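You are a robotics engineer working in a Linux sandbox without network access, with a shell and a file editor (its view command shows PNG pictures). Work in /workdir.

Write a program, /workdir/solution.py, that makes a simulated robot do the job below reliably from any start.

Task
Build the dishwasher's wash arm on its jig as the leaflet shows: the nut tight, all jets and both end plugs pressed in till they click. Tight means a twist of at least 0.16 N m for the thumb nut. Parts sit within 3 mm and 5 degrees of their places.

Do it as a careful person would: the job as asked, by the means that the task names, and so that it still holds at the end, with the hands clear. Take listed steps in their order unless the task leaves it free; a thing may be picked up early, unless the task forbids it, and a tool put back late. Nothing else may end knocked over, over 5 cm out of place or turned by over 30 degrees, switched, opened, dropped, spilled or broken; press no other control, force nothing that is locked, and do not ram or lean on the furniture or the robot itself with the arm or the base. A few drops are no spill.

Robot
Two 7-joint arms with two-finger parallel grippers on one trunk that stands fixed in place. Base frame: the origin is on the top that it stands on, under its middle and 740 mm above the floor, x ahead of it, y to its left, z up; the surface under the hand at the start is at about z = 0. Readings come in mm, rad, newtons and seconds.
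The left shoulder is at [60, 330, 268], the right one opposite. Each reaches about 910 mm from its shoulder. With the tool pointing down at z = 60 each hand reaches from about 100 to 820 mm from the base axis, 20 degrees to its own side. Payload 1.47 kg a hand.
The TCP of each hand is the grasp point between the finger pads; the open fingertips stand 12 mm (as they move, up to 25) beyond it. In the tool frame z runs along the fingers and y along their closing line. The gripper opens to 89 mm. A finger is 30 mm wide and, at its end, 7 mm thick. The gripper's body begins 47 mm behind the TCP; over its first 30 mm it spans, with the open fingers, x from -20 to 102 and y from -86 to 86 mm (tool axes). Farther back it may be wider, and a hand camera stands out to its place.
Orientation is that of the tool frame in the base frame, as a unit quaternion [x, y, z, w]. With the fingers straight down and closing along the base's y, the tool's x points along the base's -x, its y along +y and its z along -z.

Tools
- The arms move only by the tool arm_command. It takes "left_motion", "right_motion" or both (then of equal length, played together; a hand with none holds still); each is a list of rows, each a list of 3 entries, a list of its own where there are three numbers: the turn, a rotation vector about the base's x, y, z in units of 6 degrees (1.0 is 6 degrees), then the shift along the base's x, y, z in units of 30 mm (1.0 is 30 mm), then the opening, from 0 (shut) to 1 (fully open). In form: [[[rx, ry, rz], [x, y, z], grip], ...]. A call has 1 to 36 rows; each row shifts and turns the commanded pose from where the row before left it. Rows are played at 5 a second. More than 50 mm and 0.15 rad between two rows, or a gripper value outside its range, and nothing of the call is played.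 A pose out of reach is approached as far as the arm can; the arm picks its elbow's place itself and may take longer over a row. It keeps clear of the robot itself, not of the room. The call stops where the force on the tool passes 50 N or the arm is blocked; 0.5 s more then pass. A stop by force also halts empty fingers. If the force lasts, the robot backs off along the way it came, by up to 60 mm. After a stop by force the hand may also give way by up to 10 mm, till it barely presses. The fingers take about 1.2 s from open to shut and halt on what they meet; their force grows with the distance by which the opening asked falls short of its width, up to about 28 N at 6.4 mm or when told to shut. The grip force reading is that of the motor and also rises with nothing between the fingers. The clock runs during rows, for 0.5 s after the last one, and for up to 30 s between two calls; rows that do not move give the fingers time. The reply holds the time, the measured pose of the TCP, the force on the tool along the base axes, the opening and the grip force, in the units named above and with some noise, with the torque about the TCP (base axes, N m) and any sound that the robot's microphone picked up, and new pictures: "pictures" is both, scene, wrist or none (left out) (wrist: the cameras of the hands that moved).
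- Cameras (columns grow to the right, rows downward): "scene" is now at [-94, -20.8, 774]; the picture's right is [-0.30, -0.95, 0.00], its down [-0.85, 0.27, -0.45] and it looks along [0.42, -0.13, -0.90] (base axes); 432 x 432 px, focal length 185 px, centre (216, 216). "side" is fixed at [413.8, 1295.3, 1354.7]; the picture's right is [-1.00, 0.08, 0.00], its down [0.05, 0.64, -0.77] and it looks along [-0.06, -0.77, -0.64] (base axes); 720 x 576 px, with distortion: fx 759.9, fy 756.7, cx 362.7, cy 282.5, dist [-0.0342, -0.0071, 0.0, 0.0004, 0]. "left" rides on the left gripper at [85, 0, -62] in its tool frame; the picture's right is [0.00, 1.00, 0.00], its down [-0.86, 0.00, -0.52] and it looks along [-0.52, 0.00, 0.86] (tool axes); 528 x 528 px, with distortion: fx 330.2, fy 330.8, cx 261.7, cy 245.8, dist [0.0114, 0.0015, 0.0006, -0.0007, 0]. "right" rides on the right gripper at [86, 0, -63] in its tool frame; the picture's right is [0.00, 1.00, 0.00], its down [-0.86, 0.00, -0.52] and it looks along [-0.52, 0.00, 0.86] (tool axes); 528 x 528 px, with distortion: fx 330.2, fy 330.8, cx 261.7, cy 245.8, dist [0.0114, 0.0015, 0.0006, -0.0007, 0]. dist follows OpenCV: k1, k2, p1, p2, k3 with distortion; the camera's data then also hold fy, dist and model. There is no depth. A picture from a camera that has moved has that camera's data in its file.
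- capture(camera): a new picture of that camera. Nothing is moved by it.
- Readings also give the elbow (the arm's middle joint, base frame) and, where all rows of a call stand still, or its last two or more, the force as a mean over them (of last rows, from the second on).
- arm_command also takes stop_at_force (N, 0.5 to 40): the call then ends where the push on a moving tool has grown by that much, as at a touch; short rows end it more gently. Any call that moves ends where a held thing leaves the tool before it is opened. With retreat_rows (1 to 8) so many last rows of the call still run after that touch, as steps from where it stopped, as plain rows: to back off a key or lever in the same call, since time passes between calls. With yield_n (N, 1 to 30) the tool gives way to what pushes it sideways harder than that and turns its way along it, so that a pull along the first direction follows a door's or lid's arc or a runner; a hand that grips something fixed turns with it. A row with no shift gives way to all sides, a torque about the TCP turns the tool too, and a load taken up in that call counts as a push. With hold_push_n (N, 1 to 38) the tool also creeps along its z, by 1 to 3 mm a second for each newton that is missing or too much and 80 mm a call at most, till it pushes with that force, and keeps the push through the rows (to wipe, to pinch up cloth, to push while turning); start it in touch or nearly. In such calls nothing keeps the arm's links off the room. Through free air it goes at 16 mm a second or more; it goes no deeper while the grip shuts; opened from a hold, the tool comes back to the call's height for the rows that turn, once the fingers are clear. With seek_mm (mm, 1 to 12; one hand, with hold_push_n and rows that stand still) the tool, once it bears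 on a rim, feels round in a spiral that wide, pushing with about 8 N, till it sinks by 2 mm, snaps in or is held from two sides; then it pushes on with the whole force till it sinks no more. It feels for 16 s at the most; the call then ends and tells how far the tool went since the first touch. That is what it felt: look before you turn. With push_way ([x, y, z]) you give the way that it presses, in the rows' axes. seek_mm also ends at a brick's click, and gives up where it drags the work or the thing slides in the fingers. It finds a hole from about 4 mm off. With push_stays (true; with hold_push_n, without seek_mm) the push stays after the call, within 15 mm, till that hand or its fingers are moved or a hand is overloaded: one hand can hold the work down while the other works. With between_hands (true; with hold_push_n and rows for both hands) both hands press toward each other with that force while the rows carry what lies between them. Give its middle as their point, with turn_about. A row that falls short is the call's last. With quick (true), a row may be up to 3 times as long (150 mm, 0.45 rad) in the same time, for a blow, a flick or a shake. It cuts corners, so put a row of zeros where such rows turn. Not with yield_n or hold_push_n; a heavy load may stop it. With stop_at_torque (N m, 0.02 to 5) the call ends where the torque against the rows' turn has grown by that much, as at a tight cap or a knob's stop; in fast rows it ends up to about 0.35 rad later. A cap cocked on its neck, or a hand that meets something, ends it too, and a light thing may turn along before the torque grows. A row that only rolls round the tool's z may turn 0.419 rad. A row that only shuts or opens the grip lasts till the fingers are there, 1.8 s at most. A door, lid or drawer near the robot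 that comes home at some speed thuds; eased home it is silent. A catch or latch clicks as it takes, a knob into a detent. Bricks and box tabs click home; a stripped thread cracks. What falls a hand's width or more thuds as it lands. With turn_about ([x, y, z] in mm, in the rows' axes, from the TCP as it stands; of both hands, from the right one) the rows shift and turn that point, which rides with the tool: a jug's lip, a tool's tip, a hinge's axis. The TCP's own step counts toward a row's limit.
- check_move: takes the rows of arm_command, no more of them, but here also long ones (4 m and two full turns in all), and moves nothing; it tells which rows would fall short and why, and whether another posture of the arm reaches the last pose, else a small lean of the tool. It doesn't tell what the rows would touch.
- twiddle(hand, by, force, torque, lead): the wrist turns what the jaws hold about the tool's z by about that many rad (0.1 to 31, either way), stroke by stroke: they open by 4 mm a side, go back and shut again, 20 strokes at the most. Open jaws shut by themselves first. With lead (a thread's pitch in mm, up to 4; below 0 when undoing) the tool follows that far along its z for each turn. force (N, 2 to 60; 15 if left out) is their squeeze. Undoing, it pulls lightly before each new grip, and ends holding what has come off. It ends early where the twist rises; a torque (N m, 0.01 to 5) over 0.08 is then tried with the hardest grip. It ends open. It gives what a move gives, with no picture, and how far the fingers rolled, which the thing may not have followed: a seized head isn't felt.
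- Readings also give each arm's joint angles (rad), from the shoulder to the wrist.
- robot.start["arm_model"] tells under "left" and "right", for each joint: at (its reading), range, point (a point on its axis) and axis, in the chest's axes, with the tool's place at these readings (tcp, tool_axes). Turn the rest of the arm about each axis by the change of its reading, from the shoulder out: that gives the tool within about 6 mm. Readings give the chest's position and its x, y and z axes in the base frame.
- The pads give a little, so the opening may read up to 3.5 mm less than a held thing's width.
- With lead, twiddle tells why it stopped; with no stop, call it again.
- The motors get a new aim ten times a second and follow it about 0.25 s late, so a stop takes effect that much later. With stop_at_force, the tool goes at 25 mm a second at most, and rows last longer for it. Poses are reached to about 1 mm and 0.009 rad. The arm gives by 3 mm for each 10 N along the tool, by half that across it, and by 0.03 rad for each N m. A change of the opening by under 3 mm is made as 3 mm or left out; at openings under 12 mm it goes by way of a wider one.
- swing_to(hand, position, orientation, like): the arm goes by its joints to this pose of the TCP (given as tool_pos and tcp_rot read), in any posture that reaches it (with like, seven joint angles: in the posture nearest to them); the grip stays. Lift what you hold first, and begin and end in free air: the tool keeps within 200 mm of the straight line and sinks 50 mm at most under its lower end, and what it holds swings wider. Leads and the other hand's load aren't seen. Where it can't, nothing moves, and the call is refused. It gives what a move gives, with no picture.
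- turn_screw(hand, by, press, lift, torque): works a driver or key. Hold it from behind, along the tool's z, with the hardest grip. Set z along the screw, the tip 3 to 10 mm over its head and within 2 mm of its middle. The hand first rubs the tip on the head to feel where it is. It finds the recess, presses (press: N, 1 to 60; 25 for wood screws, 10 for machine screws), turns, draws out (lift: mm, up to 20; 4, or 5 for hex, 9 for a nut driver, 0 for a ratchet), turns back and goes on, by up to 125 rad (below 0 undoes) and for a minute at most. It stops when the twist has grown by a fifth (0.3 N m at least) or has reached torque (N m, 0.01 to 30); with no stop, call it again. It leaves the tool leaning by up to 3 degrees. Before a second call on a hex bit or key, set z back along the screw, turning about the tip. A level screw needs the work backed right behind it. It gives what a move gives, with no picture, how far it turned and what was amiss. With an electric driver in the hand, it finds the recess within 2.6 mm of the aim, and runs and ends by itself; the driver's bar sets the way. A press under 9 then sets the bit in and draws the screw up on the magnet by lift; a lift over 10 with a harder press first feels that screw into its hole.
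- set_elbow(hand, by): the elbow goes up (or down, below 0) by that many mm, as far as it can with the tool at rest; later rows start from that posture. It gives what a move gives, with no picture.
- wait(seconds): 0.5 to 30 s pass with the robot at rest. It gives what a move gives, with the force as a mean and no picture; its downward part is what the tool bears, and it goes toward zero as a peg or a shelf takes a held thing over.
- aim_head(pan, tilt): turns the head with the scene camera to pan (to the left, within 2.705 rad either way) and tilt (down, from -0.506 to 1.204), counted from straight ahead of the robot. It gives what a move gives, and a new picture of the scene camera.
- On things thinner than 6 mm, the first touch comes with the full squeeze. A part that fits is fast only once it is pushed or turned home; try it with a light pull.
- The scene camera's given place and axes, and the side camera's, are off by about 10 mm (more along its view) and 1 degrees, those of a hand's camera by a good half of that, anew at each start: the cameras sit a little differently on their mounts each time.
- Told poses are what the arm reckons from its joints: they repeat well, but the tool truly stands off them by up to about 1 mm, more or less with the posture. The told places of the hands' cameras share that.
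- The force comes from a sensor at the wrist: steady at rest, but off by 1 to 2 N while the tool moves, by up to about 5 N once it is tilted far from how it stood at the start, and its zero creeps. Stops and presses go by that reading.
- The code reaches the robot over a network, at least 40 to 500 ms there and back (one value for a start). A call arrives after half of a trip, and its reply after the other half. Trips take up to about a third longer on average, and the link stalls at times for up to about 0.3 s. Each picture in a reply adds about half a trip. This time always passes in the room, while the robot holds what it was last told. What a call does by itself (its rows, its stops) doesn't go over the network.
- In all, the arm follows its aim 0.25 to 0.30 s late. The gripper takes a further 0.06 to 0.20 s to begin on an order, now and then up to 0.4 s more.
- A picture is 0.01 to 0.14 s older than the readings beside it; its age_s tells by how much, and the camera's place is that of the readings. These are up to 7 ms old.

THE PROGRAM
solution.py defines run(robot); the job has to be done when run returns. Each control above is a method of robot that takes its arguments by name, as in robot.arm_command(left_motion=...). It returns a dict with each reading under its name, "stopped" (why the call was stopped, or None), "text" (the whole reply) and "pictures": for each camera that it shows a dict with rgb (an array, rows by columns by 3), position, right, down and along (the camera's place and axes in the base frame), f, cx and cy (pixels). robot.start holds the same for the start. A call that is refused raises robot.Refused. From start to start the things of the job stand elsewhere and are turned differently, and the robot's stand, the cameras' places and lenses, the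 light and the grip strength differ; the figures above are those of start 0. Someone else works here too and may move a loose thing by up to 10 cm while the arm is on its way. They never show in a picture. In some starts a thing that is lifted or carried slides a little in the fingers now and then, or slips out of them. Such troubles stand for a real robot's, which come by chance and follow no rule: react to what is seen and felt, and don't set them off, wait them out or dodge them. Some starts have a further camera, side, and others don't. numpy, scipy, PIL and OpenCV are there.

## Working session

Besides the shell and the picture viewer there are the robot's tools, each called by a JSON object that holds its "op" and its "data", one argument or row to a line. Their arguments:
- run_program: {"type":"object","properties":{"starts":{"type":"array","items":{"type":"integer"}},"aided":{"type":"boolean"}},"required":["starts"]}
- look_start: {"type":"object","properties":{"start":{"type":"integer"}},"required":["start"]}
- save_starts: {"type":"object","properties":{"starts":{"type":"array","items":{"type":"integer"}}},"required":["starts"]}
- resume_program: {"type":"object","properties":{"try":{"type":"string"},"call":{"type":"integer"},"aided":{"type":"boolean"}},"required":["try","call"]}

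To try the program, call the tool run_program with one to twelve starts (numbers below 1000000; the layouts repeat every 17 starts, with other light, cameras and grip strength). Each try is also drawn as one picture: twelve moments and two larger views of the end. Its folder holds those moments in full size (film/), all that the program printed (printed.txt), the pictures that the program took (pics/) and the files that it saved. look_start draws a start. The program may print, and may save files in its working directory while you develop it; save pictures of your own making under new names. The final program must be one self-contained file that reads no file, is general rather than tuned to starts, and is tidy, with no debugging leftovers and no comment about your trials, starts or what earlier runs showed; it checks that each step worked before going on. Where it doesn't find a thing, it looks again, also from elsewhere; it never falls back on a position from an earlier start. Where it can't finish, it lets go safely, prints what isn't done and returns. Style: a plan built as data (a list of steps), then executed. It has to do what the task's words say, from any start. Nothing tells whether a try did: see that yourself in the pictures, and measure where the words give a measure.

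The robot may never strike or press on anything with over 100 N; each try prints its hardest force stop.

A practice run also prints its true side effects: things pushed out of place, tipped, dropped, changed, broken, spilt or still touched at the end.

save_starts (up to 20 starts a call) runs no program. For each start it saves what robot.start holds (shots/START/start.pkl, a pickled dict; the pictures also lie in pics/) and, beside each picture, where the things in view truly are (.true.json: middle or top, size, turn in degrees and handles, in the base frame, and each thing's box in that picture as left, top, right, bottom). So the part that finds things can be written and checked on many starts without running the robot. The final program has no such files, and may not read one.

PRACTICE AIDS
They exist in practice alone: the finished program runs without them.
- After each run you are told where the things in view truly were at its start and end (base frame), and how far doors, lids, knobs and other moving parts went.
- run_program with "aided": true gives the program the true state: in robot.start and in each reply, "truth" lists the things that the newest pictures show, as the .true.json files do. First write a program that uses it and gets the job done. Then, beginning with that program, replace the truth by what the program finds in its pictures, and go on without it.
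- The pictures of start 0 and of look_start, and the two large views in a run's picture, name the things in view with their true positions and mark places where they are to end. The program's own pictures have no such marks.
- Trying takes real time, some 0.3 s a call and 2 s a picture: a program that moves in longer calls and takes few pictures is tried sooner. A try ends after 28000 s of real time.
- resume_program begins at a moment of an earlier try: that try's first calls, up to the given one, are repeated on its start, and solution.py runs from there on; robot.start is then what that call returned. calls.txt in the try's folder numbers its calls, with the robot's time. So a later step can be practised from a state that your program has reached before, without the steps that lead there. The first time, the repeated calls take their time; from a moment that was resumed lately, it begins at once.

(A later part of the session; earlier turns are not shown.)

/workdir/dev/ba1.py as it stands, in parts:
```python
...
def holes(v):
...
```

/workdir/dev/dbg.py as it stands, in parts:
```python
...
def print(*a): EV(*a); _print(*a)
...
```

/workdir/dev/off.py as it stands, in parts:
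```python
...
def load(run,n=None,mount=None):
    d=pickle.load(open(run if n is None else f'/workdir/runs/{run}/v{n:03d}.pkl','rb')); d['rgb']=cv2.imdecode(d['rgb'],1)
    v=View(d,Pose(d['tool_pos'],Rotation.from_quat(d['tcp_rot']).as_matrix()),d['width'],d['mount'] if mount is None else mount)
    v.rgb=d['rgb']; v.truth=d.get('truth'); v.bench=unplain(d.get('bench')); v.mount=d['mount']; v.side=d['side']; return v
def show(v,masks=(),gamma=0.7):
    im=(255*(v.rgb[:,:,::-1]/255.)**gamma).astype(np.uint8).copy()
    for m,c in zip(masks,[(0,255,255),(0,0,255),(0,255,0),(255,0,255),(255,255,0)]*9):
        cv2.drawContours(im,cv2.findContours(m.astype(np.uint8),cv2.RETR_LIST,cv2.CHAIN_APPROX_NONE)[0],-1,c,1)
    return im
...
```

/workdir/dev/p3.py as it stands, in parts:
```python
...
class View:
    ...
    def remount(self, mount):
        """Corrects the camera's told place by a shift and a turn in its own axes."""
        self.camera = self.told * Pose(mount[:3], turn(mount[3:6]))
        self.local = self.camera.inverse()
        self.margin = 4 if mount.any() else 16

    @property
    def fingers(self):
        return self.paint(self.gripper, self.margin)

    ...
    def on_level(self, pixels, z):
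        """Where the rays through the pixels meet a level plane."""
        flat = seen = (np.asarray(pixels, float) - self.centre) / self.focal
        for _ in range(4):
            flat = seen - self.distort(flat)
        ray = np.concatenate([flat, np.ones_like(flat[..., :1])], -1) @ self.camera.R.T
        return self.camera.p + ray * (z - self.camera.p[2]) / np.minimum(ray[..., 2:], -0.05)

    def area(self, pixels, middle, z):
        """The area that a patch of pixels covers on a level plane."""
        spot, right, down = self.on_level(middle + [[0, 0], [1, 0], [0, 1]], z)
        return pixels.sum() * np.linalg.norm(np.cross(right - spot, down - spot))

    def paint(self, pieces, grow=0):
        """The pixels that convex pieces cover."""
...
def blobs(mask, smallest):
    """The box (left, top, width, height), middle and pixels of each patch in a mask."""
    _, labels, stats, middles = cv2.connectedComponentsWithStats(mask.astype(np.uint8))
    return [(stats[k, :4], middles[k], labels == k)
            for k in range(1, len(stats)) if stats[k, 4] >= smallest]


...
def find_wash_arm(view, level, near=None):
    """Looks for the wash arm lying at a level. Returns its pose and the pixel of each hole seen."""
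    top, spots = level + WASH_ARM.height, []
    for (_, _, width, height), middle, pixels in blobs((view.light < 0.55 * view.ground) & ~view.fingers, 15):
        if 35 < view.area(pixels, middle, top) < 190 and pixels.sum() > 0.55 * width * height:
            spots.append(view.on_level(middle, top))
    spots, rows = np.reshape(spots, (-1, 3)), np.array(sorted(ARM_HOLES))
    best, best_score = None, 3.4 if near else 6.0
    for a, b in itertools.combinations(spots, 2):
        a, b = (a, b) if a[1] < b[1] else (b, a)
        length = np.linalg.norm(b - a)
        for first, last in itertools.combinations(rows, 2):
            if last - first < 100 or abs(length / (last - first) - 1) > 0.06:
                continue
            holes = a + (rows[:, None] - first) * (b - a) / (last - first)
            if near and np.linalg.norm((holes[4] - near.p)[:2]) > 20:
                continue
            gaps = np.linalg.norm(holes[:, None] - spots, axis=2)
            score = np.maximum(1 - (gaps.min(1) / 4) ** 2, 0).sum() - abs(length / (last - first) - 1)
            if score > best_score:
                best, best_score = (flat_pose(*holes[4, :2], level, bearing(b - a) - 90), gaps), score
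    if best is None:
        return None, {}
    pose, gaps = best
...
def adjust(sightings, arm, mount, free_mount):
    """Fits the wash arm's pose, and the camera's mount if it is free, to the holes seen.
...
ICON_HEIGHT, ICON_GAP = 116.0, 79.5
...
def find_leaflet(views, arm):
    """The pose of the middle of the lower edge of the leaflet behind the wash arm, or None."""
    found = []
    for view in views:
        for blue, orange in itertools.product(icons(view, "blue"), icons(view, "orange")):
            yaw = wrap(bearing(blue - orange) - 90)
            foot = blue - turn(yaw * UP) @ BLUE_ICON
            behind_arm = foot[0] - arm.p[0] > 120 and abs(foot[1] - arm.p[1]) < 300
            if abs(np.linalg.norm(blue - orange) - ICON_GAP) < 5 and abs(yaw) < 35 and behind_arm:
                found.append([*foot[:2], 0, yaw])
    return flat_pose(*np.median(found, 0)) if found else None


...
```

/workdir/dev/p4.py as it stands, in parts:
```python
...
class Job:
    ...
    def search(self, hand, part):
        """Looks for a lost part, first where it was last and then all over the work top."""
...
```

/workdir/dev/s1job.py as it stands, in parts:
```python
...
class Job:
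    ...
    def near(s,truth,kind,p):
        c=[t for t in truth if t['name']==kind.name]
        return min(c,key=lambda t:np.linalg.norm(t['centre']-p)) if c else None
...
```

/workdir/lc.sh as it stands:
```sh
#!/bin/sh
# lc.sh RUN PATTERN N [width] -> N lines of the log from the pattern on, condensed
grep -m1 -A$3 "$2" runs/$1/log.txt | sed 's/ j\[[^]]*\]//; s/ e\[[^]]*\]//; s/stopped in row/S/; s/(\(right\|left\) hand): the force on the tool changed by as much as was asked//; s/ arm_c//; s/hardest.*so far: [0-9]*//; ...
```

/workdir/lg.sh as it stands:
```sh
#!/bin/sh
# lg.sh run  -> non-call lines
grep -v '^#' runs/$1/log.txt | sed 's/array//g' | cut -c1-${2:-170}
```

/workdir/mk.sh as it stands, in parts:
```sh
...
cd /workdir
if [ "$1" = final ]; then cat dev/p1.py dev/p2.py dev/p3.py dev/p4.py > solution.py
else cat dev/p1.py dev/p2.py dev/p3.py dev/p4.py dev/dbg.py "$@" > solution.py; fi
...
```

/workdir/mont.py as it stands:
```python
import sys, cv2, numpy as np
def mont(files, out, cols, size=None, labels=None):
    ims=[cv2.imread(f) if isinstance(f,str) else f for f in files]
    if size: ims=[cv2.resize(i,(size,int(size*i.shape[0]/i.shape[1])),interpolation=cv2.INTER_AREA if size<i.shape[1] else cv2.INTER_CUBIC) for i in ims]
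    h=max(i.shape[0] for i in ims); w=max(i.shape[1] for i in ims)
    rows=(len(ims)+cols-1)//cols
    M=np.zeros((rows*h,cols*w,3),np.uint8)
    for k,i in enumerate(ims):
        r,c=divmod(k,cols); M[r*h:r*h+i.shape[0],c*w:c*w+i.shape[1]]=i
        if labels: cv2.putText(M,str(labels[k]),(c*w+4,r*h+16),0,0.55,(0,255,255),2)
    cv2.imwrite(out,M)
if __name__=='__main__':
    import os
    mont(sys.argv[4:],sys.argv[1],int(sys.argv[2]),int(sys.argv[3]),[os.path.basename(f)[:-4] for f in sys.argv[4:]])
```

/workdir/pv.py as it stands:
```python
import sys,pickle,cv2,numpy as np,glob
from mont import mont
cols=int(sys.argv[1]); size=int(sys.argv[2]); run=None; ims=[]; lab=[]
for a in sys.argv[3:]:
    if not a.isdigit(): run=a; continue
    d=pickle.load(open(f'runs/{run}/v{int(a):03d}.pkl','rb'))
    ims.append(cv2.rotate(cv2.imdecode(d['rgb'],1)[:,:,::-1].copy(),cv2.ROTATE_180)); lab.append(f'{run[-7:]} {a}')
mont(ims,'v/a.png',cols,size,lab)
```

```bash
cd /workdir; sed -n '/== measure/,$p' runs/019_start47/log.txt | head -24 | sed 's/ e\[[^]]*\]//; s/  */ /g' | cut -c1-160; python3 pv.py 5 240 019_start47 $(sed -n '/== measure/,$p' runs/019_start47/log.txt | grep capture | head -5 | sed 's/#\([0-9]*\).*/\1/')
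```

```text
== measure the wash arm's holes cpu 9
#113 324.2 l arm_c n10 p[367.3 131.3 261.1] a[85.2 -0.3 -0.3] F[ 0.2 -0.2 0.2] w52.8 j[ 0.3 -0.4 0.2 2.3 0.1 1.2 -1.2]
#114 326.0 l arm_c n5 p[385.5 295.9 305.9] a[87.7 0.1 0.1] F[ 0. -0.1 0.2] w52.8 j[ 0.2 -0.5 -0.1 2.3 -0. 1.4 -1.5]
#115 327.7 l arm_c n5 p[400. 420.2 339.7] a[90.2 0.2 -0. ] F[ 0.2 -0.3 0.2] w52.8 j[ 0.1 -0.5 -0.3 2.1 -0.1 1.4 -1.7]
#117 329.7 r arm_c n5 p[ 431.1 -383.2 301.6] a[96.5 -9.5 0.1] F[ 0.2 0.1 -0.1] w88.9 j[-0.3 -0.4 0.2 2.2 -0.1 1.3 1.4]
#118 331.4 r arm_c n5 p[ 366.4 -228.6 252.9] a[105.7 -21.6 0. ] F[ 0.3 -0.1 -0.2] w88.9 j[-0.1 -0.6 0.6 2.4 -0.1 1.2 1.7]
#119 333.0 r swing n0 p[ 366.3 -228.4 252.8] a[105.9 -21.4 0.3] F[ 0.2 0.1 -0.2] w88.9 j[ 0.6 -0.5 0. 2.4 -0.4 1.3 2. ]
#120 334.6 r arm_c n4 p[ 334.7 -150.1 227.5] a[109.8 -28.1 -0.3] F[ 0.3 0. -0.2] w88.9 j[ 0.6 -0.3 0.2 2.4 -0.4 1.3 2.2]
#121 capture camera=right
#123 336.9 r arm_c n5 p[ 341.5 -159.1 223.3] a[130.7 -22.7 -0.3] F[ 0.2 0.5 -0.2] w88.9 j[ 0.7 -0.5 0.1 2.5 -0.4 1.1 1.8]
#124 338.6 r arm_c n5 p[ 350.8 -171.5 215.8] a[158.9 -15.6 0. ] F[0.1 0.4 0. ] w88.9 j[ 0.8 -0.6 -0.1 2.7 -0.4 1. 1.2]
#125 340.2 r arm_c n5 p[ 359.4 -180.1 211. ] a[-179.9 -9.9 -0.2] F[0.1 0.4 0. ] w88.9 j[ 0.9 -0.6 -0.3 2.6 -0.4 1. 0.8]
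#126 341.6 r swing n0 p[ 359.4 -180. 210.6] a[180. -9.8 -0.2] F[ 0.2 0.1 -0.1] w88.9 j[ 0.5 -0.6 -0. 2.7 -0.1 0.9 0.6]
#127 capture camera=right
#129 343.9 r arm_c n5 p[ 360. -165.8 212.8] a[-156.4 -6.7 -0.2] F[ 0.1 -0.1 0.1] w88.9 j[ 0.6 -0.5 -0.1 2.6 -0.1 0.9 0.2]
#130 345.6 r arm_c n5 p[ 359.8 -147.8 214.1] a[-125.7 -2.2 -0.2] F[0. 0.1 0. ] w88.9 j[ 0.8 -0.4 -0.2 2.5 -0.1 1. -0.3]
#131 347.1 r arm_c n4 p[ 360.2 -138.5 214.4] a[-109.8 -0.1 0.3] F[ 0.1 -0.1 -0.1] w88.9 j[ 0.8 -0.4 -0.2 2.4 -0.1 1.1 -0.6]
#132 capture camera=right
#134 349.5 r arm_c n5 p[ 358. -146.4 209.7] a[-132.8 -0.5 0.1] F[0.1 0.2 0.1] w88.9 j[ 0.7 -0.4 -0.2 2.5 -0.1 1. -0.2]
#135 351.2 r arm_c n5 p[ 355. -155.8 201.6] a[-163.4 -1.9 0.4] F[0.1 0. 0. ] w88.9 j[ 0.7 -0.4 -0.1 2.5 -0.1 1. 0.3]
#136 352.9 r arm_c n5 p[ 352.5 -165.6 196.1] a[166.6 -2.6 0.2] F[0.2 0. 0. ] w88.9 j[ 0.5 -0.5 -0. 2.6 -0. 1. 0.8]
#137 354.7 r arm_c n5 p[ 349.1 -176. 188. ] a[135.7 -3.6 -0.1] F[0.3 0.1 0.1] w88.9 j[ 0.4 -0.5 0.1 2.6 -0. 1. 1.3]
#138 356.4 r arm_c n5 p[ 347.2 -186.6 181.8] a[105.2 -4.3 0.2] F[0.3 0.3 0. ] w88.9 j[ 0.3 -0.5 0.2 2.6 0. 1. 1.8]
#139 357.9 r arm_c n4 p[ 344.6 -191.1 177.7] a[90.1 -5.2 0.2] F[ 0.1 0.1 -0.1] w88.9 j[ 0.3 -0.4 0.2 2.6 0. 1. 2. ]
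```

View /workdir/v/a.png

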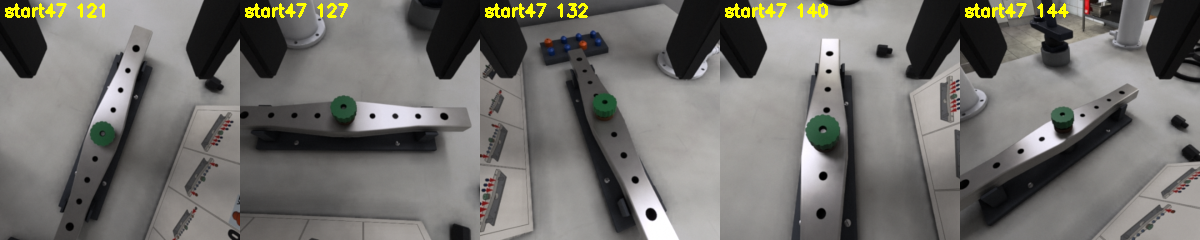

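```bash
cd /workdir; cat > dev/t14.py <<'E'
exec(open('/workdir/dev/off.py').read())
ims=[]
for n in (121,127,132,140,144):
    v=load('019_start47',n); arm=v.bench.arm.pose
    pose,seen=find_wash_arm(v,39,arm); p2,s2=find_wash_arm(v,39,None)
    print(n,arm.p,pose and pose.p,list(seen),p2 and p2.p,len(s2))
    ims.append(show(v,[(v.light<0.55*v.ground)]))
mont(ims[:3],'v/a.png',3,400)
E
python3 dev/t14.py
```

```text
121 [ 329.88 -199.97   39.  ] None [] None 0
127 [ 329.88 -199.97   39.  ] None [] None 0
132 [ 329.88 -199.97   39.  ] None [] None 0
140 [ 329.88 -199.97   39.  ] None [] None 0
144 [ 329.88 -199.97   39.  ] None [] None 0
```

View /workdir/v/a.png

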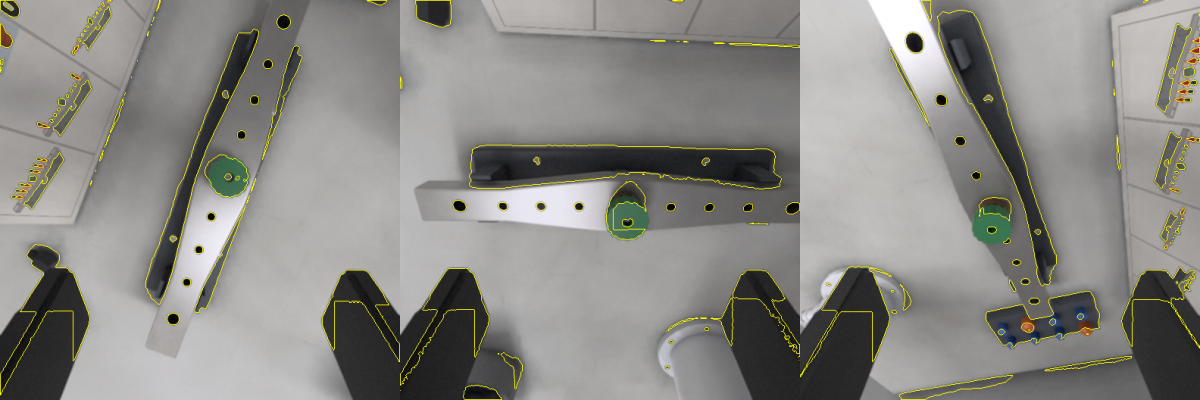

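```bash
cd /workdir; cat > dev/t14.py <<'E'
exec(open('/workdir/dev/off.py').read())
for n in (121,127):
    v=load('019_start47',n); top=63
    S=[(*v.on_level(m,top)[:2],v.area(px,m,top)) for _,m,px in blobs((v.light < 0.55 * v.ground) & ~v.fingers, 15)]
    print(np.array([s for s in S if abs(s[0]-330)<30 and s[2]<400]).round(0).tolist())
E
python3 dev/t14.py; grep -h "^adjust \[[0-9]*, " runs/*/log.txt | sed 's/.*\] [-0-9.]* \[//; s/\].*//' | sort -u | python3 -c "
import sys,numpy as np
M=np.array([l.split() for l in sys.stdin],float); np.set_printoptions(precision=1,suppress=True); print(len(M),M.std(0),np.abs(M).max(0))"
```

```text
[[322.0, -363.0, 158.0], [322.0, -320.0, 77.0], [322.0, -282.0, 74.0], [323.0, -244.0, 73.0], [323.0, -154.0, 69.0], [323.0, -117.0, 66.0], [323.0, -79.0, 67.0], [323.0, -37.0, 147.0]]
[[325.0, -41.0, 142.0], [325.0, -84.0, 68.0], [325.0, -122.0, 68.0], [325.0, -160.0, 69.0], [324.0, -371.0, 150.0], [324.0, -251.0, 73.0], [324.0, -289.0, 77.0], [324.0, -327.0, 76.0], [306.0, -209.0, 96.0], [306.0, -341.0, 21.0]]
65 [3.6 3.3 5.8 0.4 0.3 0.4] [ 8.1  8.7 14.9  1.1  1.   1.2]
```

```bash
cd /workdir; python3 - <<'E'
def sub(f,a,b):
    s=open(f).read(); assert s.count(a)==1,(f,a,s.count(a)); open(f,'w').write(s.replace(a,b))
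P='dev/p3.py'
sub(P,'''        self.margin = 4 if mount.any() else 16
''','''        self.calibrated = mount.any()
''')
sub(P,'self.paint(self.gripper, self.margin)','self.paint(self.gripper, 4 if self.calibrated else 16)')
sub(P,'if 35 < view.area(pixels, middle, top) < 190','if 30 < view.area(pixels, middle, top) < 230')
sub(P,'''    best, best_score = None, 3.4 if near else 6.0
''','''    best, best_score = None, 3.4 if near else 6.0
    stretch, stray = (0.06, 20) if view.calibrated else (0.18, 30)
''')
sub(P,'abs(length / (last - first) - 1) > 0.06:','abs(length / (last - first) - 1) > stretch:')
sub(P,'np.linalg.norm((holes[4] - near.p)[:2]) > 20:','np.linalg.norm((holes[4] - near.p)[:2]) > stray:')
sub(P,'- ICON_GAP) < 5 and','- ICON_GAP) < 9 and')
E
cat > dev/t14.py <<'E'
exec(open('/workdir/dev/off.py').read())
vs=[load('019_start47',n) for n in (121,127,132,140,144)]; arm=vs[0].bench.arm.pose
S=[(v,find_wash_arm(v,39,arm)[1]) for v in vs]; print([len(s) for _,s in S]); r=adjust(S,arm,np.zeros(6),True); print(r[0].p,r[1:])
E
python3 dev/t14.py; sed -n '/== upper ring/,$p' runs/019_start46/log.txt | grep -v "capture\|^found" | sed -n 8,60p | sed 's/ e\[[^]]*\]//; s/ F\[[^]]*\]//; s/  */ /g; s/would fall short.*(row [0-9]*: //' | cut -c1-130 | uniq -f 1 | head -36;  grep -h "^#.*check" runs/019_start46/log.txt | sed 's/.*(row [0-9]*: //; s/;.*//' | sort | uniq -c
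```

```text
[8, 7, 8, 6, 7]
[ 329.13 -199.53   39.44] (array([-2.9 , -4.02, 17.  , -0.29, -0.23, -0.48]), np.float64(0.22105913070346617))
#86 141.2 l arm_c n3 p[ 72.6 -106.3 27.1] a[90.3 0.3 -0. ] w44.5 j[ 1.4 0.3 0.1 2.4 -0.1 0.5 0. ]
#87 142.9 l arm_c n4 p[ 72. -105.4 119.1] a[89.8 -0.2 -0.1] w44.5 j[ 1.4 0. 0.2 2.3 -0. 0.8 -0. ]
!! upper ring: the fingers missed the bearing ring
#88 144.3 l arm_c n3 p[ 72.1 -105.5 118.8] a[89.8 -0.2 -0.2] w44.5 j[ 1.4 0. 0.2 2.3 -0. 0.8 -0. ]
#89 145.6 l arm_c n2 p[ 72.7 -106. 134.4] a[89.8 -0.2 -0.1] w44.5 j[ 1.4 0. 0.2 2.3 -0. 0.8 -0. ]
#93 149.3 l arm_c n7 p[ 71.3 -104.9 118.2] a[59.9 -0.2 -0.1] w44.5 j[ 1.4 0. 0.2 2.3 -0. 0.8 -0.5]
sight bearing ring None
!! upper ring: the bearing ring is not where it was
#95 151.3 l arm_c n3 p[ 71.4 -104.9 118.3] a[60. -0.2 -0.1] w44.5 j[ 1.4 0. 0.2 2.3 -0. 0.8 -0.5]
#96 152.6 l arm_c n2 p[ 72.2 -105. 133.9] a[60. -0.2 -0.1] w44.5 j[ 1.3 0. 0.2 2.3 -0. 0.8 -0.5]
#97 check left hand the arm would meet the other arm; short by 39.0 mm and 0.087 rad; another posture of the arm reaches the last 
#99 158.2 l arm_c n16 p[ 204.8 -134.2 206.5] a[ 47.9 -18. -0.1] w88.4 j[ 1.1 -0. 0.1 2.2 0.4 0.9 -1.4]
sight bearing ring [ 82.8 -161.6 0. ] ax[0. 0. 1.] d[ 10.3 -56. 0. ] err[-0.2 0.4 -0.5] tilt0 yaw91.0
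#101 check left hand the arm would meet the other arm; short by 8.0 mm and 0.017 rad; no clear posture reaches the last pose from 
#102 check left hand the arm would meet the other arm; short by 10.0 mm and 0.0 rad; no clear posture reaches the last pose from h
#103 check left hand the arm would meet the other arm; short by 9.0 mm and 0.017 rad; no clear posture reaches the last pose from 
#104 check left hand the arm would meet the other arm; short by 22.0 mm and 0.017 rad; no clear posture reaches the last pose from
#105 check left hand the arm would meet the other arm; short by 7.0 mm and 0.017 rad; no clear posture reaches the last pose from 
#106 check left hand the arm would meet the other arm; short by 30.0 mm and 0.017 rad; no clear posture reaches the last pose from
#107 check left hand the arm would meet the other arm; short by 8.0 mm and 0.017 rad; no clear posture reaches the last pose from 
#108 check left hand the arm would meet the other arm; short by 8.0 mm and 0.0 rad; no clear posture reaches the last pose from he
#109 check left hand the arm would meet the other arm; short by 5.0 mm and 0.07 rad; another posture of the arm reaches the last p
#110 check left hand the arm would meet the other arm; short by 33.0 mm and 0.017 rad; another posture of the arm reaches the last
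#111 check left hand the arm would meet the other arm; short by 5.0 mm and 0.07 rad; another posture of the arm reaches the last p
#112 check left hand the arm would meet the other arm; short by 4.0 mm and 0.0 rad; another posture of the arm reaches the last po
#113 check left hand the arm would meet the other arm; short by 8.0 mm and 0.14 rad; another posture of the arm reaches the last p
#114 check left hand the arm would meet the other arm; short by 28.0 mm and 0.017 rad; another posture of the arm reaches the last
#115 check left hand the arm would meet the other arm; short by 5.0 mm and 0.087 rad; another posture of the arm reaches the last 
#116 check left hand the arm would meet the other arm; short by 6.0 mm and 0.0 rad; another posture of the arm reaches the last po
#117 check left hand the arm would meet the other arm; short by 12.0 mm and 0.122 rad; no clear posture reaches the last pose from
#118 check left hand the arm would meet the other arm; short by 11.0 mm and 0.0 rad; no clear posture reaches the last pose from h
#119 check left hand the arm would meet the other arm; short by 13.0 mm and 0.14 rad; no clear posture reaches the last pose from 
#120 check left hand the arm would meet the other arm; short by 44.0 mm and 0.017 rad; no clear posture reaches the last pose from
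#121 check left hand the arm would meet the other arm; short by 4.0 mm and 0.035 rad; no clear posture reaches the last pose from 
#122 check left hand the arm would meet the other arm; short by 38.0 mm and 0.017 rad; no clear posture reaches the last pose from
#123 check left hand the arm would meet the other arm; short by 7.0 mm and 0.07 rad; no clear posture reaches the last pose from h
   1075 the arm would meet the other arm
```

```bash
cd /workdir; ./lg.sh 019_start44 130 | sed -n '/== blue jet at 112/,/== blue jet at 77/p;/== orange/,$p' | grep -v "^found" | sed 's/\(blue\|orange\) jet//g; s/  */ /g' | head -44; grep -m1 -B8 -A5 "arm was blocked" runs/019_start44/log.txt | sed 's/ e\[[^]]*\]//; s/  */ /g' | cut -c1-150
```

```text
== at 112 mm cpu 14
sight [ 336.3 -467.5 16. ] ax[0. 0. 1.] d[ 0.1 -0. 0. ] err[-0.7 0.5 0. ] tilt0 yaw-90.0
gripped [ 336.3 -467.5 16. ] ax [0. 0. 1.] tool [-179.9 0.1 -0. ] w 17.1
!! INJECTED drop of at [ 334.9 -405.4 149.9]
!! at 112 mm: the slipped out
sight [ 324.8 -423.9 8.5] ax[-0.5 -0.9 0. ] d[ -9.5 -18.7 -114.4] err[-0.6 -1.6 -0.5] tilt90 yaw-28.0
sight [ 324.8 -422.9 8.5] ax[-0.5 -0.9 0. ] d[ 0. 1. -0.] err[-0.6 -0.5 -0.5] tilt90 yaw-28.0
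sight [ 324.9 -423.3 8.5] ax[-0.4 -0.9 0. ] d[ 0.1 -0.5 0. ] err[-0.4 -1. -0.5] tilt90 yaw-28.0
gripped upset [ 324.9 -423.3 8.5] ax [-0.4 -0.9 0. ] tool [-85.5 0.3 0.4] w 18.8
sight [ 217.5 -120.5 8.5] ax[-1. 0.2 0. ] d[4.1 0.9 0. ] err[-0.5 0. 0.5] tilt90 yaw-99.0
!! at 112 mm: the has moved
sight [ 217.5 -120.5 8.5] ax[-1. 0.2 0. ] d[-0. -0. 0.] err[-0.5 -0.1 0.5] tilt90 yaw-99.0
gripped upset [ 217.5 -120.5 8.5] ax [-1. 0.2 0. ] tool [171.4 0.4 -0.1] w 16.8
sight [ 187.3 -137.8 8.5] ax[ 0.8 -0.6 0. ] d[-0.9 -0.4 0.1] err[-0.3 -0.7 0.5] tilt90 yaw51.0
gripped upset [ 187.3 -137.8 8.5] ax [ 0.8 -0.6 0. ] tool [-22.7 -25.1 -0.1] w 19.7
sight [ 145.1 -138.8 8.5] ax[ 1. -0.2 0. ] d[-2.5 -0.7 0. ] err[ 0. -0.5 0.5] tilt90 yaw76.0
gripped upset [ 145.1 -138.8 8.5] ax [ 1. -0.2 0. ] tool [-13.6 -25.1 -0.2] w 16.8
sight [ 168. -157.4 8.4] ax[ 0.8 -0.6 0. ] d[ 0.1 -0.6 0. ] err[-0.6 -0.2 0.5] tilt90 yaw52.0
gripped upset [ 168. -157.4 8.4] ax [ 0.8 -0.6 0. ] tool [-21.9 -24.8 0.1] w 19.1
sight [ 168.1 -118.6 8.4] ax[ 0.9 -0.5 0. ] d[-0.2 0.7 0. ] err[-0.3 -0.2 0.5] tilt90 yaw58.0
gripped upset [ 168.1 -118.6 8.4] ax [ 0.9 -0.5 0. ] tool [-31. -24.9 0. ] w 16.8
sight [ 207.7 -117.7 8.5] ax[ 0.8 -0.6 0. ] d[-0.2 0.2 0.1] err[-0.1 -0.6 0.5] tilt90 yaw49.0
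gripped upset [ 207.7 -117.7 8.5] ax [ 0.8 -0.6 0. ] tool [-40.3 -0.6 0. ] w 16.8
sight [207.9 -77.4 8.4] ax[ 0.8 -0.6 -0. ] d[-0.1 0.5 0. ] err[ 0.4 -0.1 0.4] tilt90 yaw54.0
gripped upset [207.9 -77.4 8.4] ax [ 0.8 -0.6 -0. ] tool [-35.5 0.3 0.3] w 16.8
sight [252.5 39.1 8.5] ax[-0.9 0.4 0. ] d[-0.3 0.8 0.1] err[-0.2 1.2 0.5] tilt90 yaw-112.0
gripped upset [252.5 39.1 8.5] ax [-0.9 0.4 0. ] tool [158.1 -60.6 -0.3] w 16.8
!! at 112 mm: no could be picked up
sight [250.2 41. 10. ] ax[0. 0. 1.] d[-0.1 0.6 -0. ] err[0.2 0. 0. ] tilt0 yaw174.0
gripped [250.2 41. 10. ] ax [ 0. -0. 1.] tool [104.8 -0.4 -0.2] w 17.1
!! INJECTED drop of at [304.8 -87.7 113.3]
!! at 112 mm: the slipped out
sight [147.9 -87.6 8.5] ax[1. 0. 0.] d[-157. 0.5 -77.9] err[ 0.9 -1.5 -0.5] tilt90 yaw92.0
sight [147.6 -86.2 8.5] ax[1. 0. 0.] d[-0.4 1.4 0. ] err[ 0.6 -0.1 -0.5] tilt90 yaw92.0
sight [147.6 -86.6 8.5] ax[1. 0. 0.] d[ 0.1 -0.4 0. ] err[ 0.6 -0.5 -0.5] tilt90 yaw92.0
gripped upset [147.6 -86.6 8.5] ax [1. 0. 0.] tool [2.5 0.1 0.3] w 16.8
sight [167.8 -57.9 8.5] ax[ 0.9 -0.5 -0. ] d[0.5 0.5 0. ] err[ 0.4 -0.3 0.5] tilt90 yaw62.0
gripped upset [167.8 -57.9 8.5] ax [ 0.9 -0.5 -0. ] tool [152.9 0.2 0.1] w 16.8
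sight [252.5 39.3 8.5] ax[-0.9 0.4 0. ] d[ 0.4 0.9 -0.1] err[-0.3 1.5 0.5] tilt90 yaw-112.0
gripped upset [252.5 39.3 8.5] ax [-0.9 0.4 0. ] tool [157.9 -59.6 -0.3] w 16.8
sight [250.6 40.7 10. ] ax[0. 0. 1.] d[-0.1 0.3 -0. ] err[0.6 0.7 0. ] tilt0 yaw-37.0
gripped [250.6 40.7 10. ] ax [-0. 0. 1.] tool [105.3 0.4 0.3] w 17.1
== at 77 mm cpu 52
== at 152 mm cpu 60
sight orange jet [ 347.4 -465.1 16. ] ax[0. 0. 1.] d[ -1. 2.3 -39.8] err[ -1.6 3.9 -10. ] tilt0 yaw-90.0
#631 1039.4 r arm_c n5 p[ 348.3 -475.2 148.7] a[94.8 -8.1 0.2] F[ 0.4 -0.1 0.2] w88.7 j[-0.5 -0.4 0.1 2.7 -0.1 0.8 1.1]
#632 capture camera=right
#634 1044.4 r arm_c n19 p[ 356.2 -459.6 148.3] a[-145.1 -7.9 0.2] F[ 0. -0.6 0.1] w88.7 j[-0. -0.5 -0.5 2.7 -0.1 0.8 -1. ]
#635 1045.8 r swing n0 p[ 355.8 -459.8 147.8] a[-145.2 -7.8 0. ] F[ 0. -0.3 -0.1] w88.7 j[-0.5 -0.4 -0. 2.7 0.2 0.8 -1.2]
#636 capture camera=right
found orange jet 2 0.80[ 347.1 -467.4 32. ]
sight orange jet [ 347.1 -467.4 32. ] ax[ 0. -0. -1.] d[-0.3 -2.2 16. ] err[-1.9 1.6 0. ] tilt0 yaw-90.0
#640 1050.1 r arm_c n11 p[ 316.8 -519.7 106.3] a[-127.4 -44.2 -0.1] F[ 0.2 0.5 -0.6] w34.8 j[-0.3 -0.1 -0.8 2.6 0.7 1.1 -2.5] the right wrist leant on
!! orange jet at 152 mm: the right hand was stopped: stopped in row 9 (right hand): the arm was blocked; the commanded pose is now the measured one
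#641 1051.6 r arm_c n3 p[ 317. -519.6 106.6] a[-127.3 -44.3 -0.1] F[-0.2 -0.2 -0.6] w40.0 j[-0.3 -0.1 -0.8 2.6 0.7 1.1 -2.5] the right wrist leant on 
#642 1052.7 r arm_c n2 p[ 316.6 -519.5 137.7] a[-127.3 -44.3 -0.1] F[-0.4 -0.5 -0.6] w40.0 j[-0.3 -0.2 -0.8 2.6 0.6 1.1 -2.4] the right wrist leant on
#646 1054.6 r arm_c n6 p[ 317.7 -519.6 138.2] a[-126.8 -44.2 0.4] F[-0.4 -0.8 -1. ] w34.8 j[-0.3 -0.2 -0.8 2.6 0.6 1.1 -2.4] the right wrist leant on 
!! orange jet at 152 mm: the right hand was stopped: stopped in row 3 (right hand): the arm was blocked (hand on something outside); the commanded pos
```

```bash
cd /workdir; ./lc.sh 019_start41 "== blue jet at 112" 62 135 | grep -v "^found\|capture" | tail -n +10
```

```text
#199 439.2 r n5 p[ 303.6 -358.9 84.2] a[142.7 -0.2 -0.2] F[ 0.7 -0.1 -0.4] w17.2
#200 440.5 r swing n0 p[ 303.6 -358.7 84. ] a[142.8 -0.2 -0.1] F[ 0.4 -0.1 -0.5] w17.2
#201 442.1 r n5 p[ 303.6 -232.3 83.8] a[113.1 -0. -0.4] F[ 0.6 0. -0.5] w17.2
#202 443.8 r n5 p[ 303.7 -138.4 113.9] a[90.4 -0.2 0.4] F[ 1. -0.2 -0.4] w17.2
#203 445.3 r swing n0 p[ 304. -138.8 113.6] a[90.6 -0.3 0.3] F[ 0.8 -0.1 -0.6] w17.2
#204 446.9 r n5 p[ 378.1 -138.1 113.8] a[90.6 0.2 0.2] F[ 0.7 -0.4 -0.6] w17.2
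#205 447.9 r n2 p[ 378.1 -137.1 106.4] a[90.6 -0. -0.2] F[ 0.8 -0.4 -0.4] w17.2
#206 449.0 r n2 p[ 379.2 -137.5 106.6] a[90.6 -0. -0.2] F[ 0.8 -0.3 -0.2] w17.2
#207 450.0 r n2 p[ 378.3 -137.1 106.7] a[90.6 -0. -0.2] F[ 0.9 -0.3 -0.2] w17.2
#208 451.0 r n2 p[ 378. -138. 106.5] a[90.6 0.2 0.2] F[ 0.6 0. -0.4] w17.2
#209 452.8 r n8 saf=5 p[ 379.5 -138.2 100. ] a[90.6 0.2 0.2] F[ 0.7 0. -0.2] w17.2 S 6 
#210 453.7 r n1 p[ 379.6 -138.2 100. ] a[90.6 0.1 0.2] F[-1.7 -1.4 6.8] w17.2
#211 454.5 r n1 p[ 379.4 -137.2 99.9] a[90.6 -0.5 -0.2] F[-2.9 -1.5 13.5] w17.2
#212 455.5 r n2 p[ 379.2 -137.3 99.9] a[90.6 -0.3 -0.3] F[1.6 0.8 4.4] w17.2
#213 472.4 r n3 hold_push_n=10 seek_mm=4 p[ 378.2 -131.8 94.6] a[90.2 -0.6 0. ] F[1.6 0.4 7.1] w16.9 the right tool went since the firs
#214 473.2 r n1 p[ 378.3 -131.7 94.5] a[90.6 -0.6 0.2] F[-1.7 -0.8 14.5] w16.9
#215 474.0 r n1 p[ 378.2 -130. 91.8] a[90.8 -0. -0.5] F[-2.6 2.3 15.9] w16.9
#216 475.0 r n1 p[ 378.5 -129.1 90.4] a[90.5 0.1 -0.2] F[-1.9 3.3 19.2] w16.9
#217 475.8 r n1 p[ 378.7 -129.1 90.3] a[90.6 0.3 0.2] F[-5.8 0.9 28.6] w16.9
#218 476.6 r n1 p[ 378.6 -129.2 89. ] a[90.5 -0. -0.2] F[-5.2 -1.1 30.8] w16.9
#219 477.5 r n1 p[ 378.6 -129.2 89. ] a[90.5 -0. -0.2] F[-4.3 -2.6 32.5] w16.9
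#220 478.3 r n1 p[ 378.6 -129.3 89. ] a[90.6 0.1 -0.1] F[-5.4 -1.4 36.3] w16.9
#221 479.4 r n2 p[ 377.9 -129.5 89. ] a[91.1 0.2 -0.3] F[6.3 3.5 9.8] w16.9
#222 481.4 r n3 p[ 378. -129.5 88.9] a[91.1 0.2 -0.3] F[ 0.7 -0.1 -0.3] w28.3
#223 482.6 r n3 p[ 372.1 -133.5 127.8] a[91.1 -0.3 0.8] F[ 0.7 0. -0.5] w28.3
#224 484.5 r n3 p[ 373.1 -133.9 127.8] a[91.1 -0.3 0.8] F[ 0.8 0.1 -0.5] w0.0
#226 486.0 r n4 p[ 378.2 -137.4 128.8] a[89.8 -0.1 0.1] F[ 0.8 -0.2 -0.5] w0.0
#227 488.4 r n11 saf=5 p[ 378.9 -138.5 109.3] a[89.8 -0.1 0.1] F[ 0.4 -0.3 0.1] w0.0 S 9 
#228 489.2 r n1 p[ 379.1 -137.6 108.9] a[89.8 0.2 -0.1] F[0.4 0.3 4.7] w0.0
#229 490.1 r n1 p[ 380.7 -136.8 108.5] a[89.8 0.6 -0.4] F[-0.4 0.1 11.7] w0.0
#230 490.9 r n1 p[ 381.3 -136.4 108.2] a[89.8 0.2 -0.5] F[-1.4 -2.1 18.2] w0.0
#231 491.7 r n1 p[ 383.6 -135.2 108.4] a[90.3 0.2 -0.6] F[ 0.9 -0.8 21.2] w0.0
#232 492.6 r n1 p[ 386.2 -134.7 108.2] a[89.8 0.4 -0.2] F[ 2.6 -1.1 27.2] w0.0
#233 493.4 r n1 p[ 387.1 -133.2 107.9] a[90.3 -0.1 -0.4] F[ 0.9 -0.1 33.8] w0.0
#234 494.4 r n2 p[ 382.4 -135.2 108.6] a[90.4 -0.4 0.2] F[ 0.4 1.9 15.8] w0.0
#235 495.5 r n2 p[ 374.5 -141.9 118. ] a[89.7 -0.7 1. ] F[ 0.8 0.1 -0.6] w0.0
#236 496.5 r n2 p[ 378.7 -138.8 129.2] a[90.2 0.1 -0.1] F[ 0.6 -0.3 -0.6] w0.0
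!! blue jet at 112 mm: the blue jet did not click in
#237 498.6 r n3 p[ 378.7 -138.7 129.2] a[90.2 0.1 -0.1] F[ 0.5 -0.3 -0.5] w40.0
#238 499.6 r n2 p[ 378. -138.9 133.5] a[90.2 0.1 -0.1] F[ 1. -0.3 -0.7] w40.0
#240 503.4 r n11 p[ 384.3 -140.8 207. ] a[151. -18.1 0.1] F[ 0.6 -0.3 -0.5] w88.9
sight blue jet [ 377.4 -132.8 79. ] ax[ 0. -0. -1.] d[-1.1 5.7 16. ] err[-0.6 0.2 5. ] tilt30 yaw-165.0
#243 505.5 r n5 p[ 387.8 -137.6 205.9] a[151.8 -7.9 0. ] F[ 0.8 -0.4 -0.3] w88.9
#246 510.3 r n19 p[ 376.4 -121.9 203.9] a[-88.4 -8. -0.1] F[ 0.7 -0.1 -0.5] w88.9
#247 511.8 r swing n0 p[ 376.2 -121.9 204.1] a[-88.4 -8. -0.2] F[ 0.5 -0.2 -0.4] w88.9
sight blue jet [ 377.3 -132.7 79. ] ax[ 0. -0. -1.] d[-0. 0. -0.] err[-0.7 0.3 5. ] tilt30 yaw-165.0
#252 520.4 r n30 p[309.9 -63.8 135.8] a[135.1 -60. 0.2] F[ 0.9 -0.6 -1.1] w31.2
```

```bash
cd /workdir; cat > dev/seeks.py <<'E'
import re,glob,sys
n=0
for f in sorted(glob.glob(f'runs/{sys.argv[1]}/log.txt')):
    L=open(f).read().split('\n'); step=''
    for i,l in enumerate(L):
        if l.startswith('=='): step=l[3:24]
        if 'snap' in l: n+=1
        if 'seek_mm' in l:
            P=lambda s:[float(x) for x in re.search(r' p\[(.*?)\]',s)[1].split()]
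            yaw=re.search(r' a\[\s*(\S+)',l)[1]
            d=[round(a-b,1) for a,b in zip(P(l),P(L[i-1]))]
            snap=any('snap' in x for x in L[i:i+9])
            print(f[5:16],step,'yaw',yaw,'moved',d,'SNAP' if snap else '-',re.sub(r'.*\] the','',l)[-150:][:0],l.split('e[')[-1].split(']')[1][60:150])
print(n,'snaps')
E
python3 dev/seeks.py '01[789]*'; ./lc.sh 019_start41 "== blue jet at 112" 12 135 | tail -9
```

```text
017_start27 orange jet at -152 mm yaw 90.1 moved [-0.3, 2.3, -4.5] SNAP  
017_start29 orange jet at -152 mm yaw 90.3 moved [0.7, 2.8, -4.2] SNAP  
017_start34 upper ring cpu 8 yaw 88.2 moved [0.1, 1.5, -8.2] -  
017_start34 orange jet at 152 mm  yaw 91. moved [1.5, 0.0, -8.5] SNAP  
017_start34 orange jet at -152 mm yaw 91.1 moved [-2.6, 1.5, -8.5] SNAP  
017_start34 end plug at 190 mm cp yaw -88.5 moved [3.9, -6.3, -1.4] SNAP  
017_start34 end plug at -190 mm c yaw 91.8 moved [-4.8, 6.9, 0.0] SNAP  
017_start36 upper ring cpu 11 yaw 89. moved [-0.6, 3.0, -7.9] -  
017_start36 thumb nut cpu 11 yaw 89.8 moved [-0.4, 0.8, -3.2] -  
017_start36 orange jet at -152 mm yaw 89.6 moved [-0.4, 2.0, -5.1] SNAP  
017_start36 end plug at -190 mm c yaw -89. moved [-2.0, 6.9, -0.6] SNAP  
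017_start37 blue jet at 42 mm cpu yaw 90.2 moved [0.0, -1.2, -5.8] SNAP  0
017_start38 upper ring cpu 11 yaw 89.4 moved [-1.1, 1.3, -7.5] -  
017_start38 thumb nut cpu 11 yaw 89.5 moved [-0.3, 0.4, -2.9] -  
017_start38 orange jet at 152 mm  yaw 90.9 moved [1.6, -0.1, -8.6] SNAP  
018_start35 lower ring cpu 8 yaw 90.8 moved [1.3, -0.7, -38.4] -  
018_start35 wash arm cpu 9 yaw 89.8 moved [0.4, -1.4, -29.6] -  
018_start35 orange jet at 152 mm  yaw 89.5 moved [-2.0, 1.0, -8.7] SNAP  
018_start39 wash arm cpu 8 yaw 89.8 moved [0.2, 1.3, -22.4] -  
018_start39 upper ring cpu 9 yaw 91. moved [-0.8, 0.5, -8.1] -  
018_start39 thumb nut cpu 10 yaw 89.6 moved [0.1, 0.6, -3.7] -  
018_start40 blue jet at -112 mm c yaw 94.6 moved [-1.6, 0.1, -8.6] SNAP  7
018_start40 orange jet at -152 mm yaw 89.8 moved [-1.6, -0.1, -8.7] SNAP  
018_start40 end plug at -190 mm c yaw 91. moved [-2.6, 6.5, -1.7] SNAP  
018_start42 lower ring cpu 6 yaw 89.8 moved [-1.1, 1.1, -41.0] -  
018_start42 thumb nut cpu 8 yaw 90. moved [-1.2, 1.3, -3.4] -  
018_start42 blue jet at -42 mm cp yaw 90.6 moved [-0.7, 0.1, -6.7] SNAP  8
018_start42 blue jet at -77 mm cp yaw 90.4 moved [-1.8, 2.2, -5.6] SNAP  
018_start42 blue jet at -112 mm c yaw 91. moved [-2.5, 0.9, -8.7] SNAP  
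018_start42 orange jet at -152 mm yaw 90.2 moved [-1.5, 3.8, -5.9] -  
018_start42 end plug at -190 mm c yaw 91. moved [-3.3, 6.8, 0.2] SNAP  
018_start43 blue jet at 77 mm cpu yaw 90. moved [0.2, -0.4, -6.6] SNAP  1
018_start43 blue jet at 42 mm cpu yaw 90.3 moved [1.7, 0.5, -5.8] SNAP  
019_start39 lower ring cpu 6 yaw 88.4 moved [0.4, 0.3, -41.4] -  
019_start39 wash arm cpu 7 yaw 90.3 moved [0.6, 0.7, -33.3] -  
019_start39 upper ring cpu 8 yaw 88.7 moved [-1.1, 1.4, -7.7] -  
019_start39 thumb nut cpu 10 yaw 89. moved [0.2, 0.1, -3.3] -  
019_start41 blue jet at 112 mm cp yaw 90.2 moved [-1.0, 5.5, -5.3] -  
019_start41 blue jet at -77 mm cp yaw 90.5 moved [0.4, 2.4, -4.2] SNAP  
019_start41 blue jet at -112 mm c yaw 90.8 moved [-2.2, 1.2, -8.7] SNAP  
019_start41 orange jet at -152 mm yaw 90.6 moved [0.1, 1.5, -4.6] SNAP  
019_start44 blue jet at -77 mm cp yaw 91. moved [-1.3, 2.3, -4.7] SNAP  
019_start44 blue jet at -112 mm c yaw 90.9 moved [-2.3, 1.1, -9.8] SNAP  
019_start45 lower ring cpu 8 yaw 89.4 moved [0.4, -0.6, -41.2] -  
019_start45 thumb nut cpu 11 yaw 89.8 moved [-0.5, 1.0, -3.7] -  
019_start46 lower ring cpu 7 yaw 90. moved [-0.4, 1.2, -40.4] -  
147 snaps
sight blue jet [ 386.3 -517.8 16. ] ax[0. 0. 1.] d[ 0.1 -0.1 0. ] err[-0.7 0.2 0. ] tilt0 yaw-90.0
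#193 430.1 r n3 p[ 386.8 -518.3 71. ] a[-179.9 -0.1 -0.1] F[ 0.5 -0.3 -0.2] w31.2
#194 432.3 r n8 saf=6 p[ 385.7 -517.9 43.6] a[-179.9 -0.1 -0.1] F[ 0.5 -0.2 -0.3] w31.2
#195 434.1 r n3 p[ 385.7 -517.9 43.6] a[-179.9 -0.1 -0.1] F[ 0.6 0.1 -0.2] w17.2
gripped blue jet [ 386.3 -517.8 16. ] ax [0. 0. 1.] tool [-179.9 -0.1 -0.1] w 17.2
#196 435.4 r n3 p[ 385.6 -517.3 83.6] a[-179.9 -0.1 -0.1] F[ 0.7 -0.2 -0.5] w17.2
#198 437.5 r n5 p[ 303.1 -485.7 82.4] a[172.4 0.2 -0.1] F[ 0.4 -0.2 -0.6] w17.2
#199 439.2 r n5 p[ 303.6 -358.9 84.2] a[142.7 -0.2 -0.2] F[ 0.7 -0.1 -0.4] w17.2
#200 440.5 r swing n0 p[ 303.6 -358.7 84. ] a[142.8 -0.2 -0.1] F[ 0.4 -0.1 -0.5] w17.2
```

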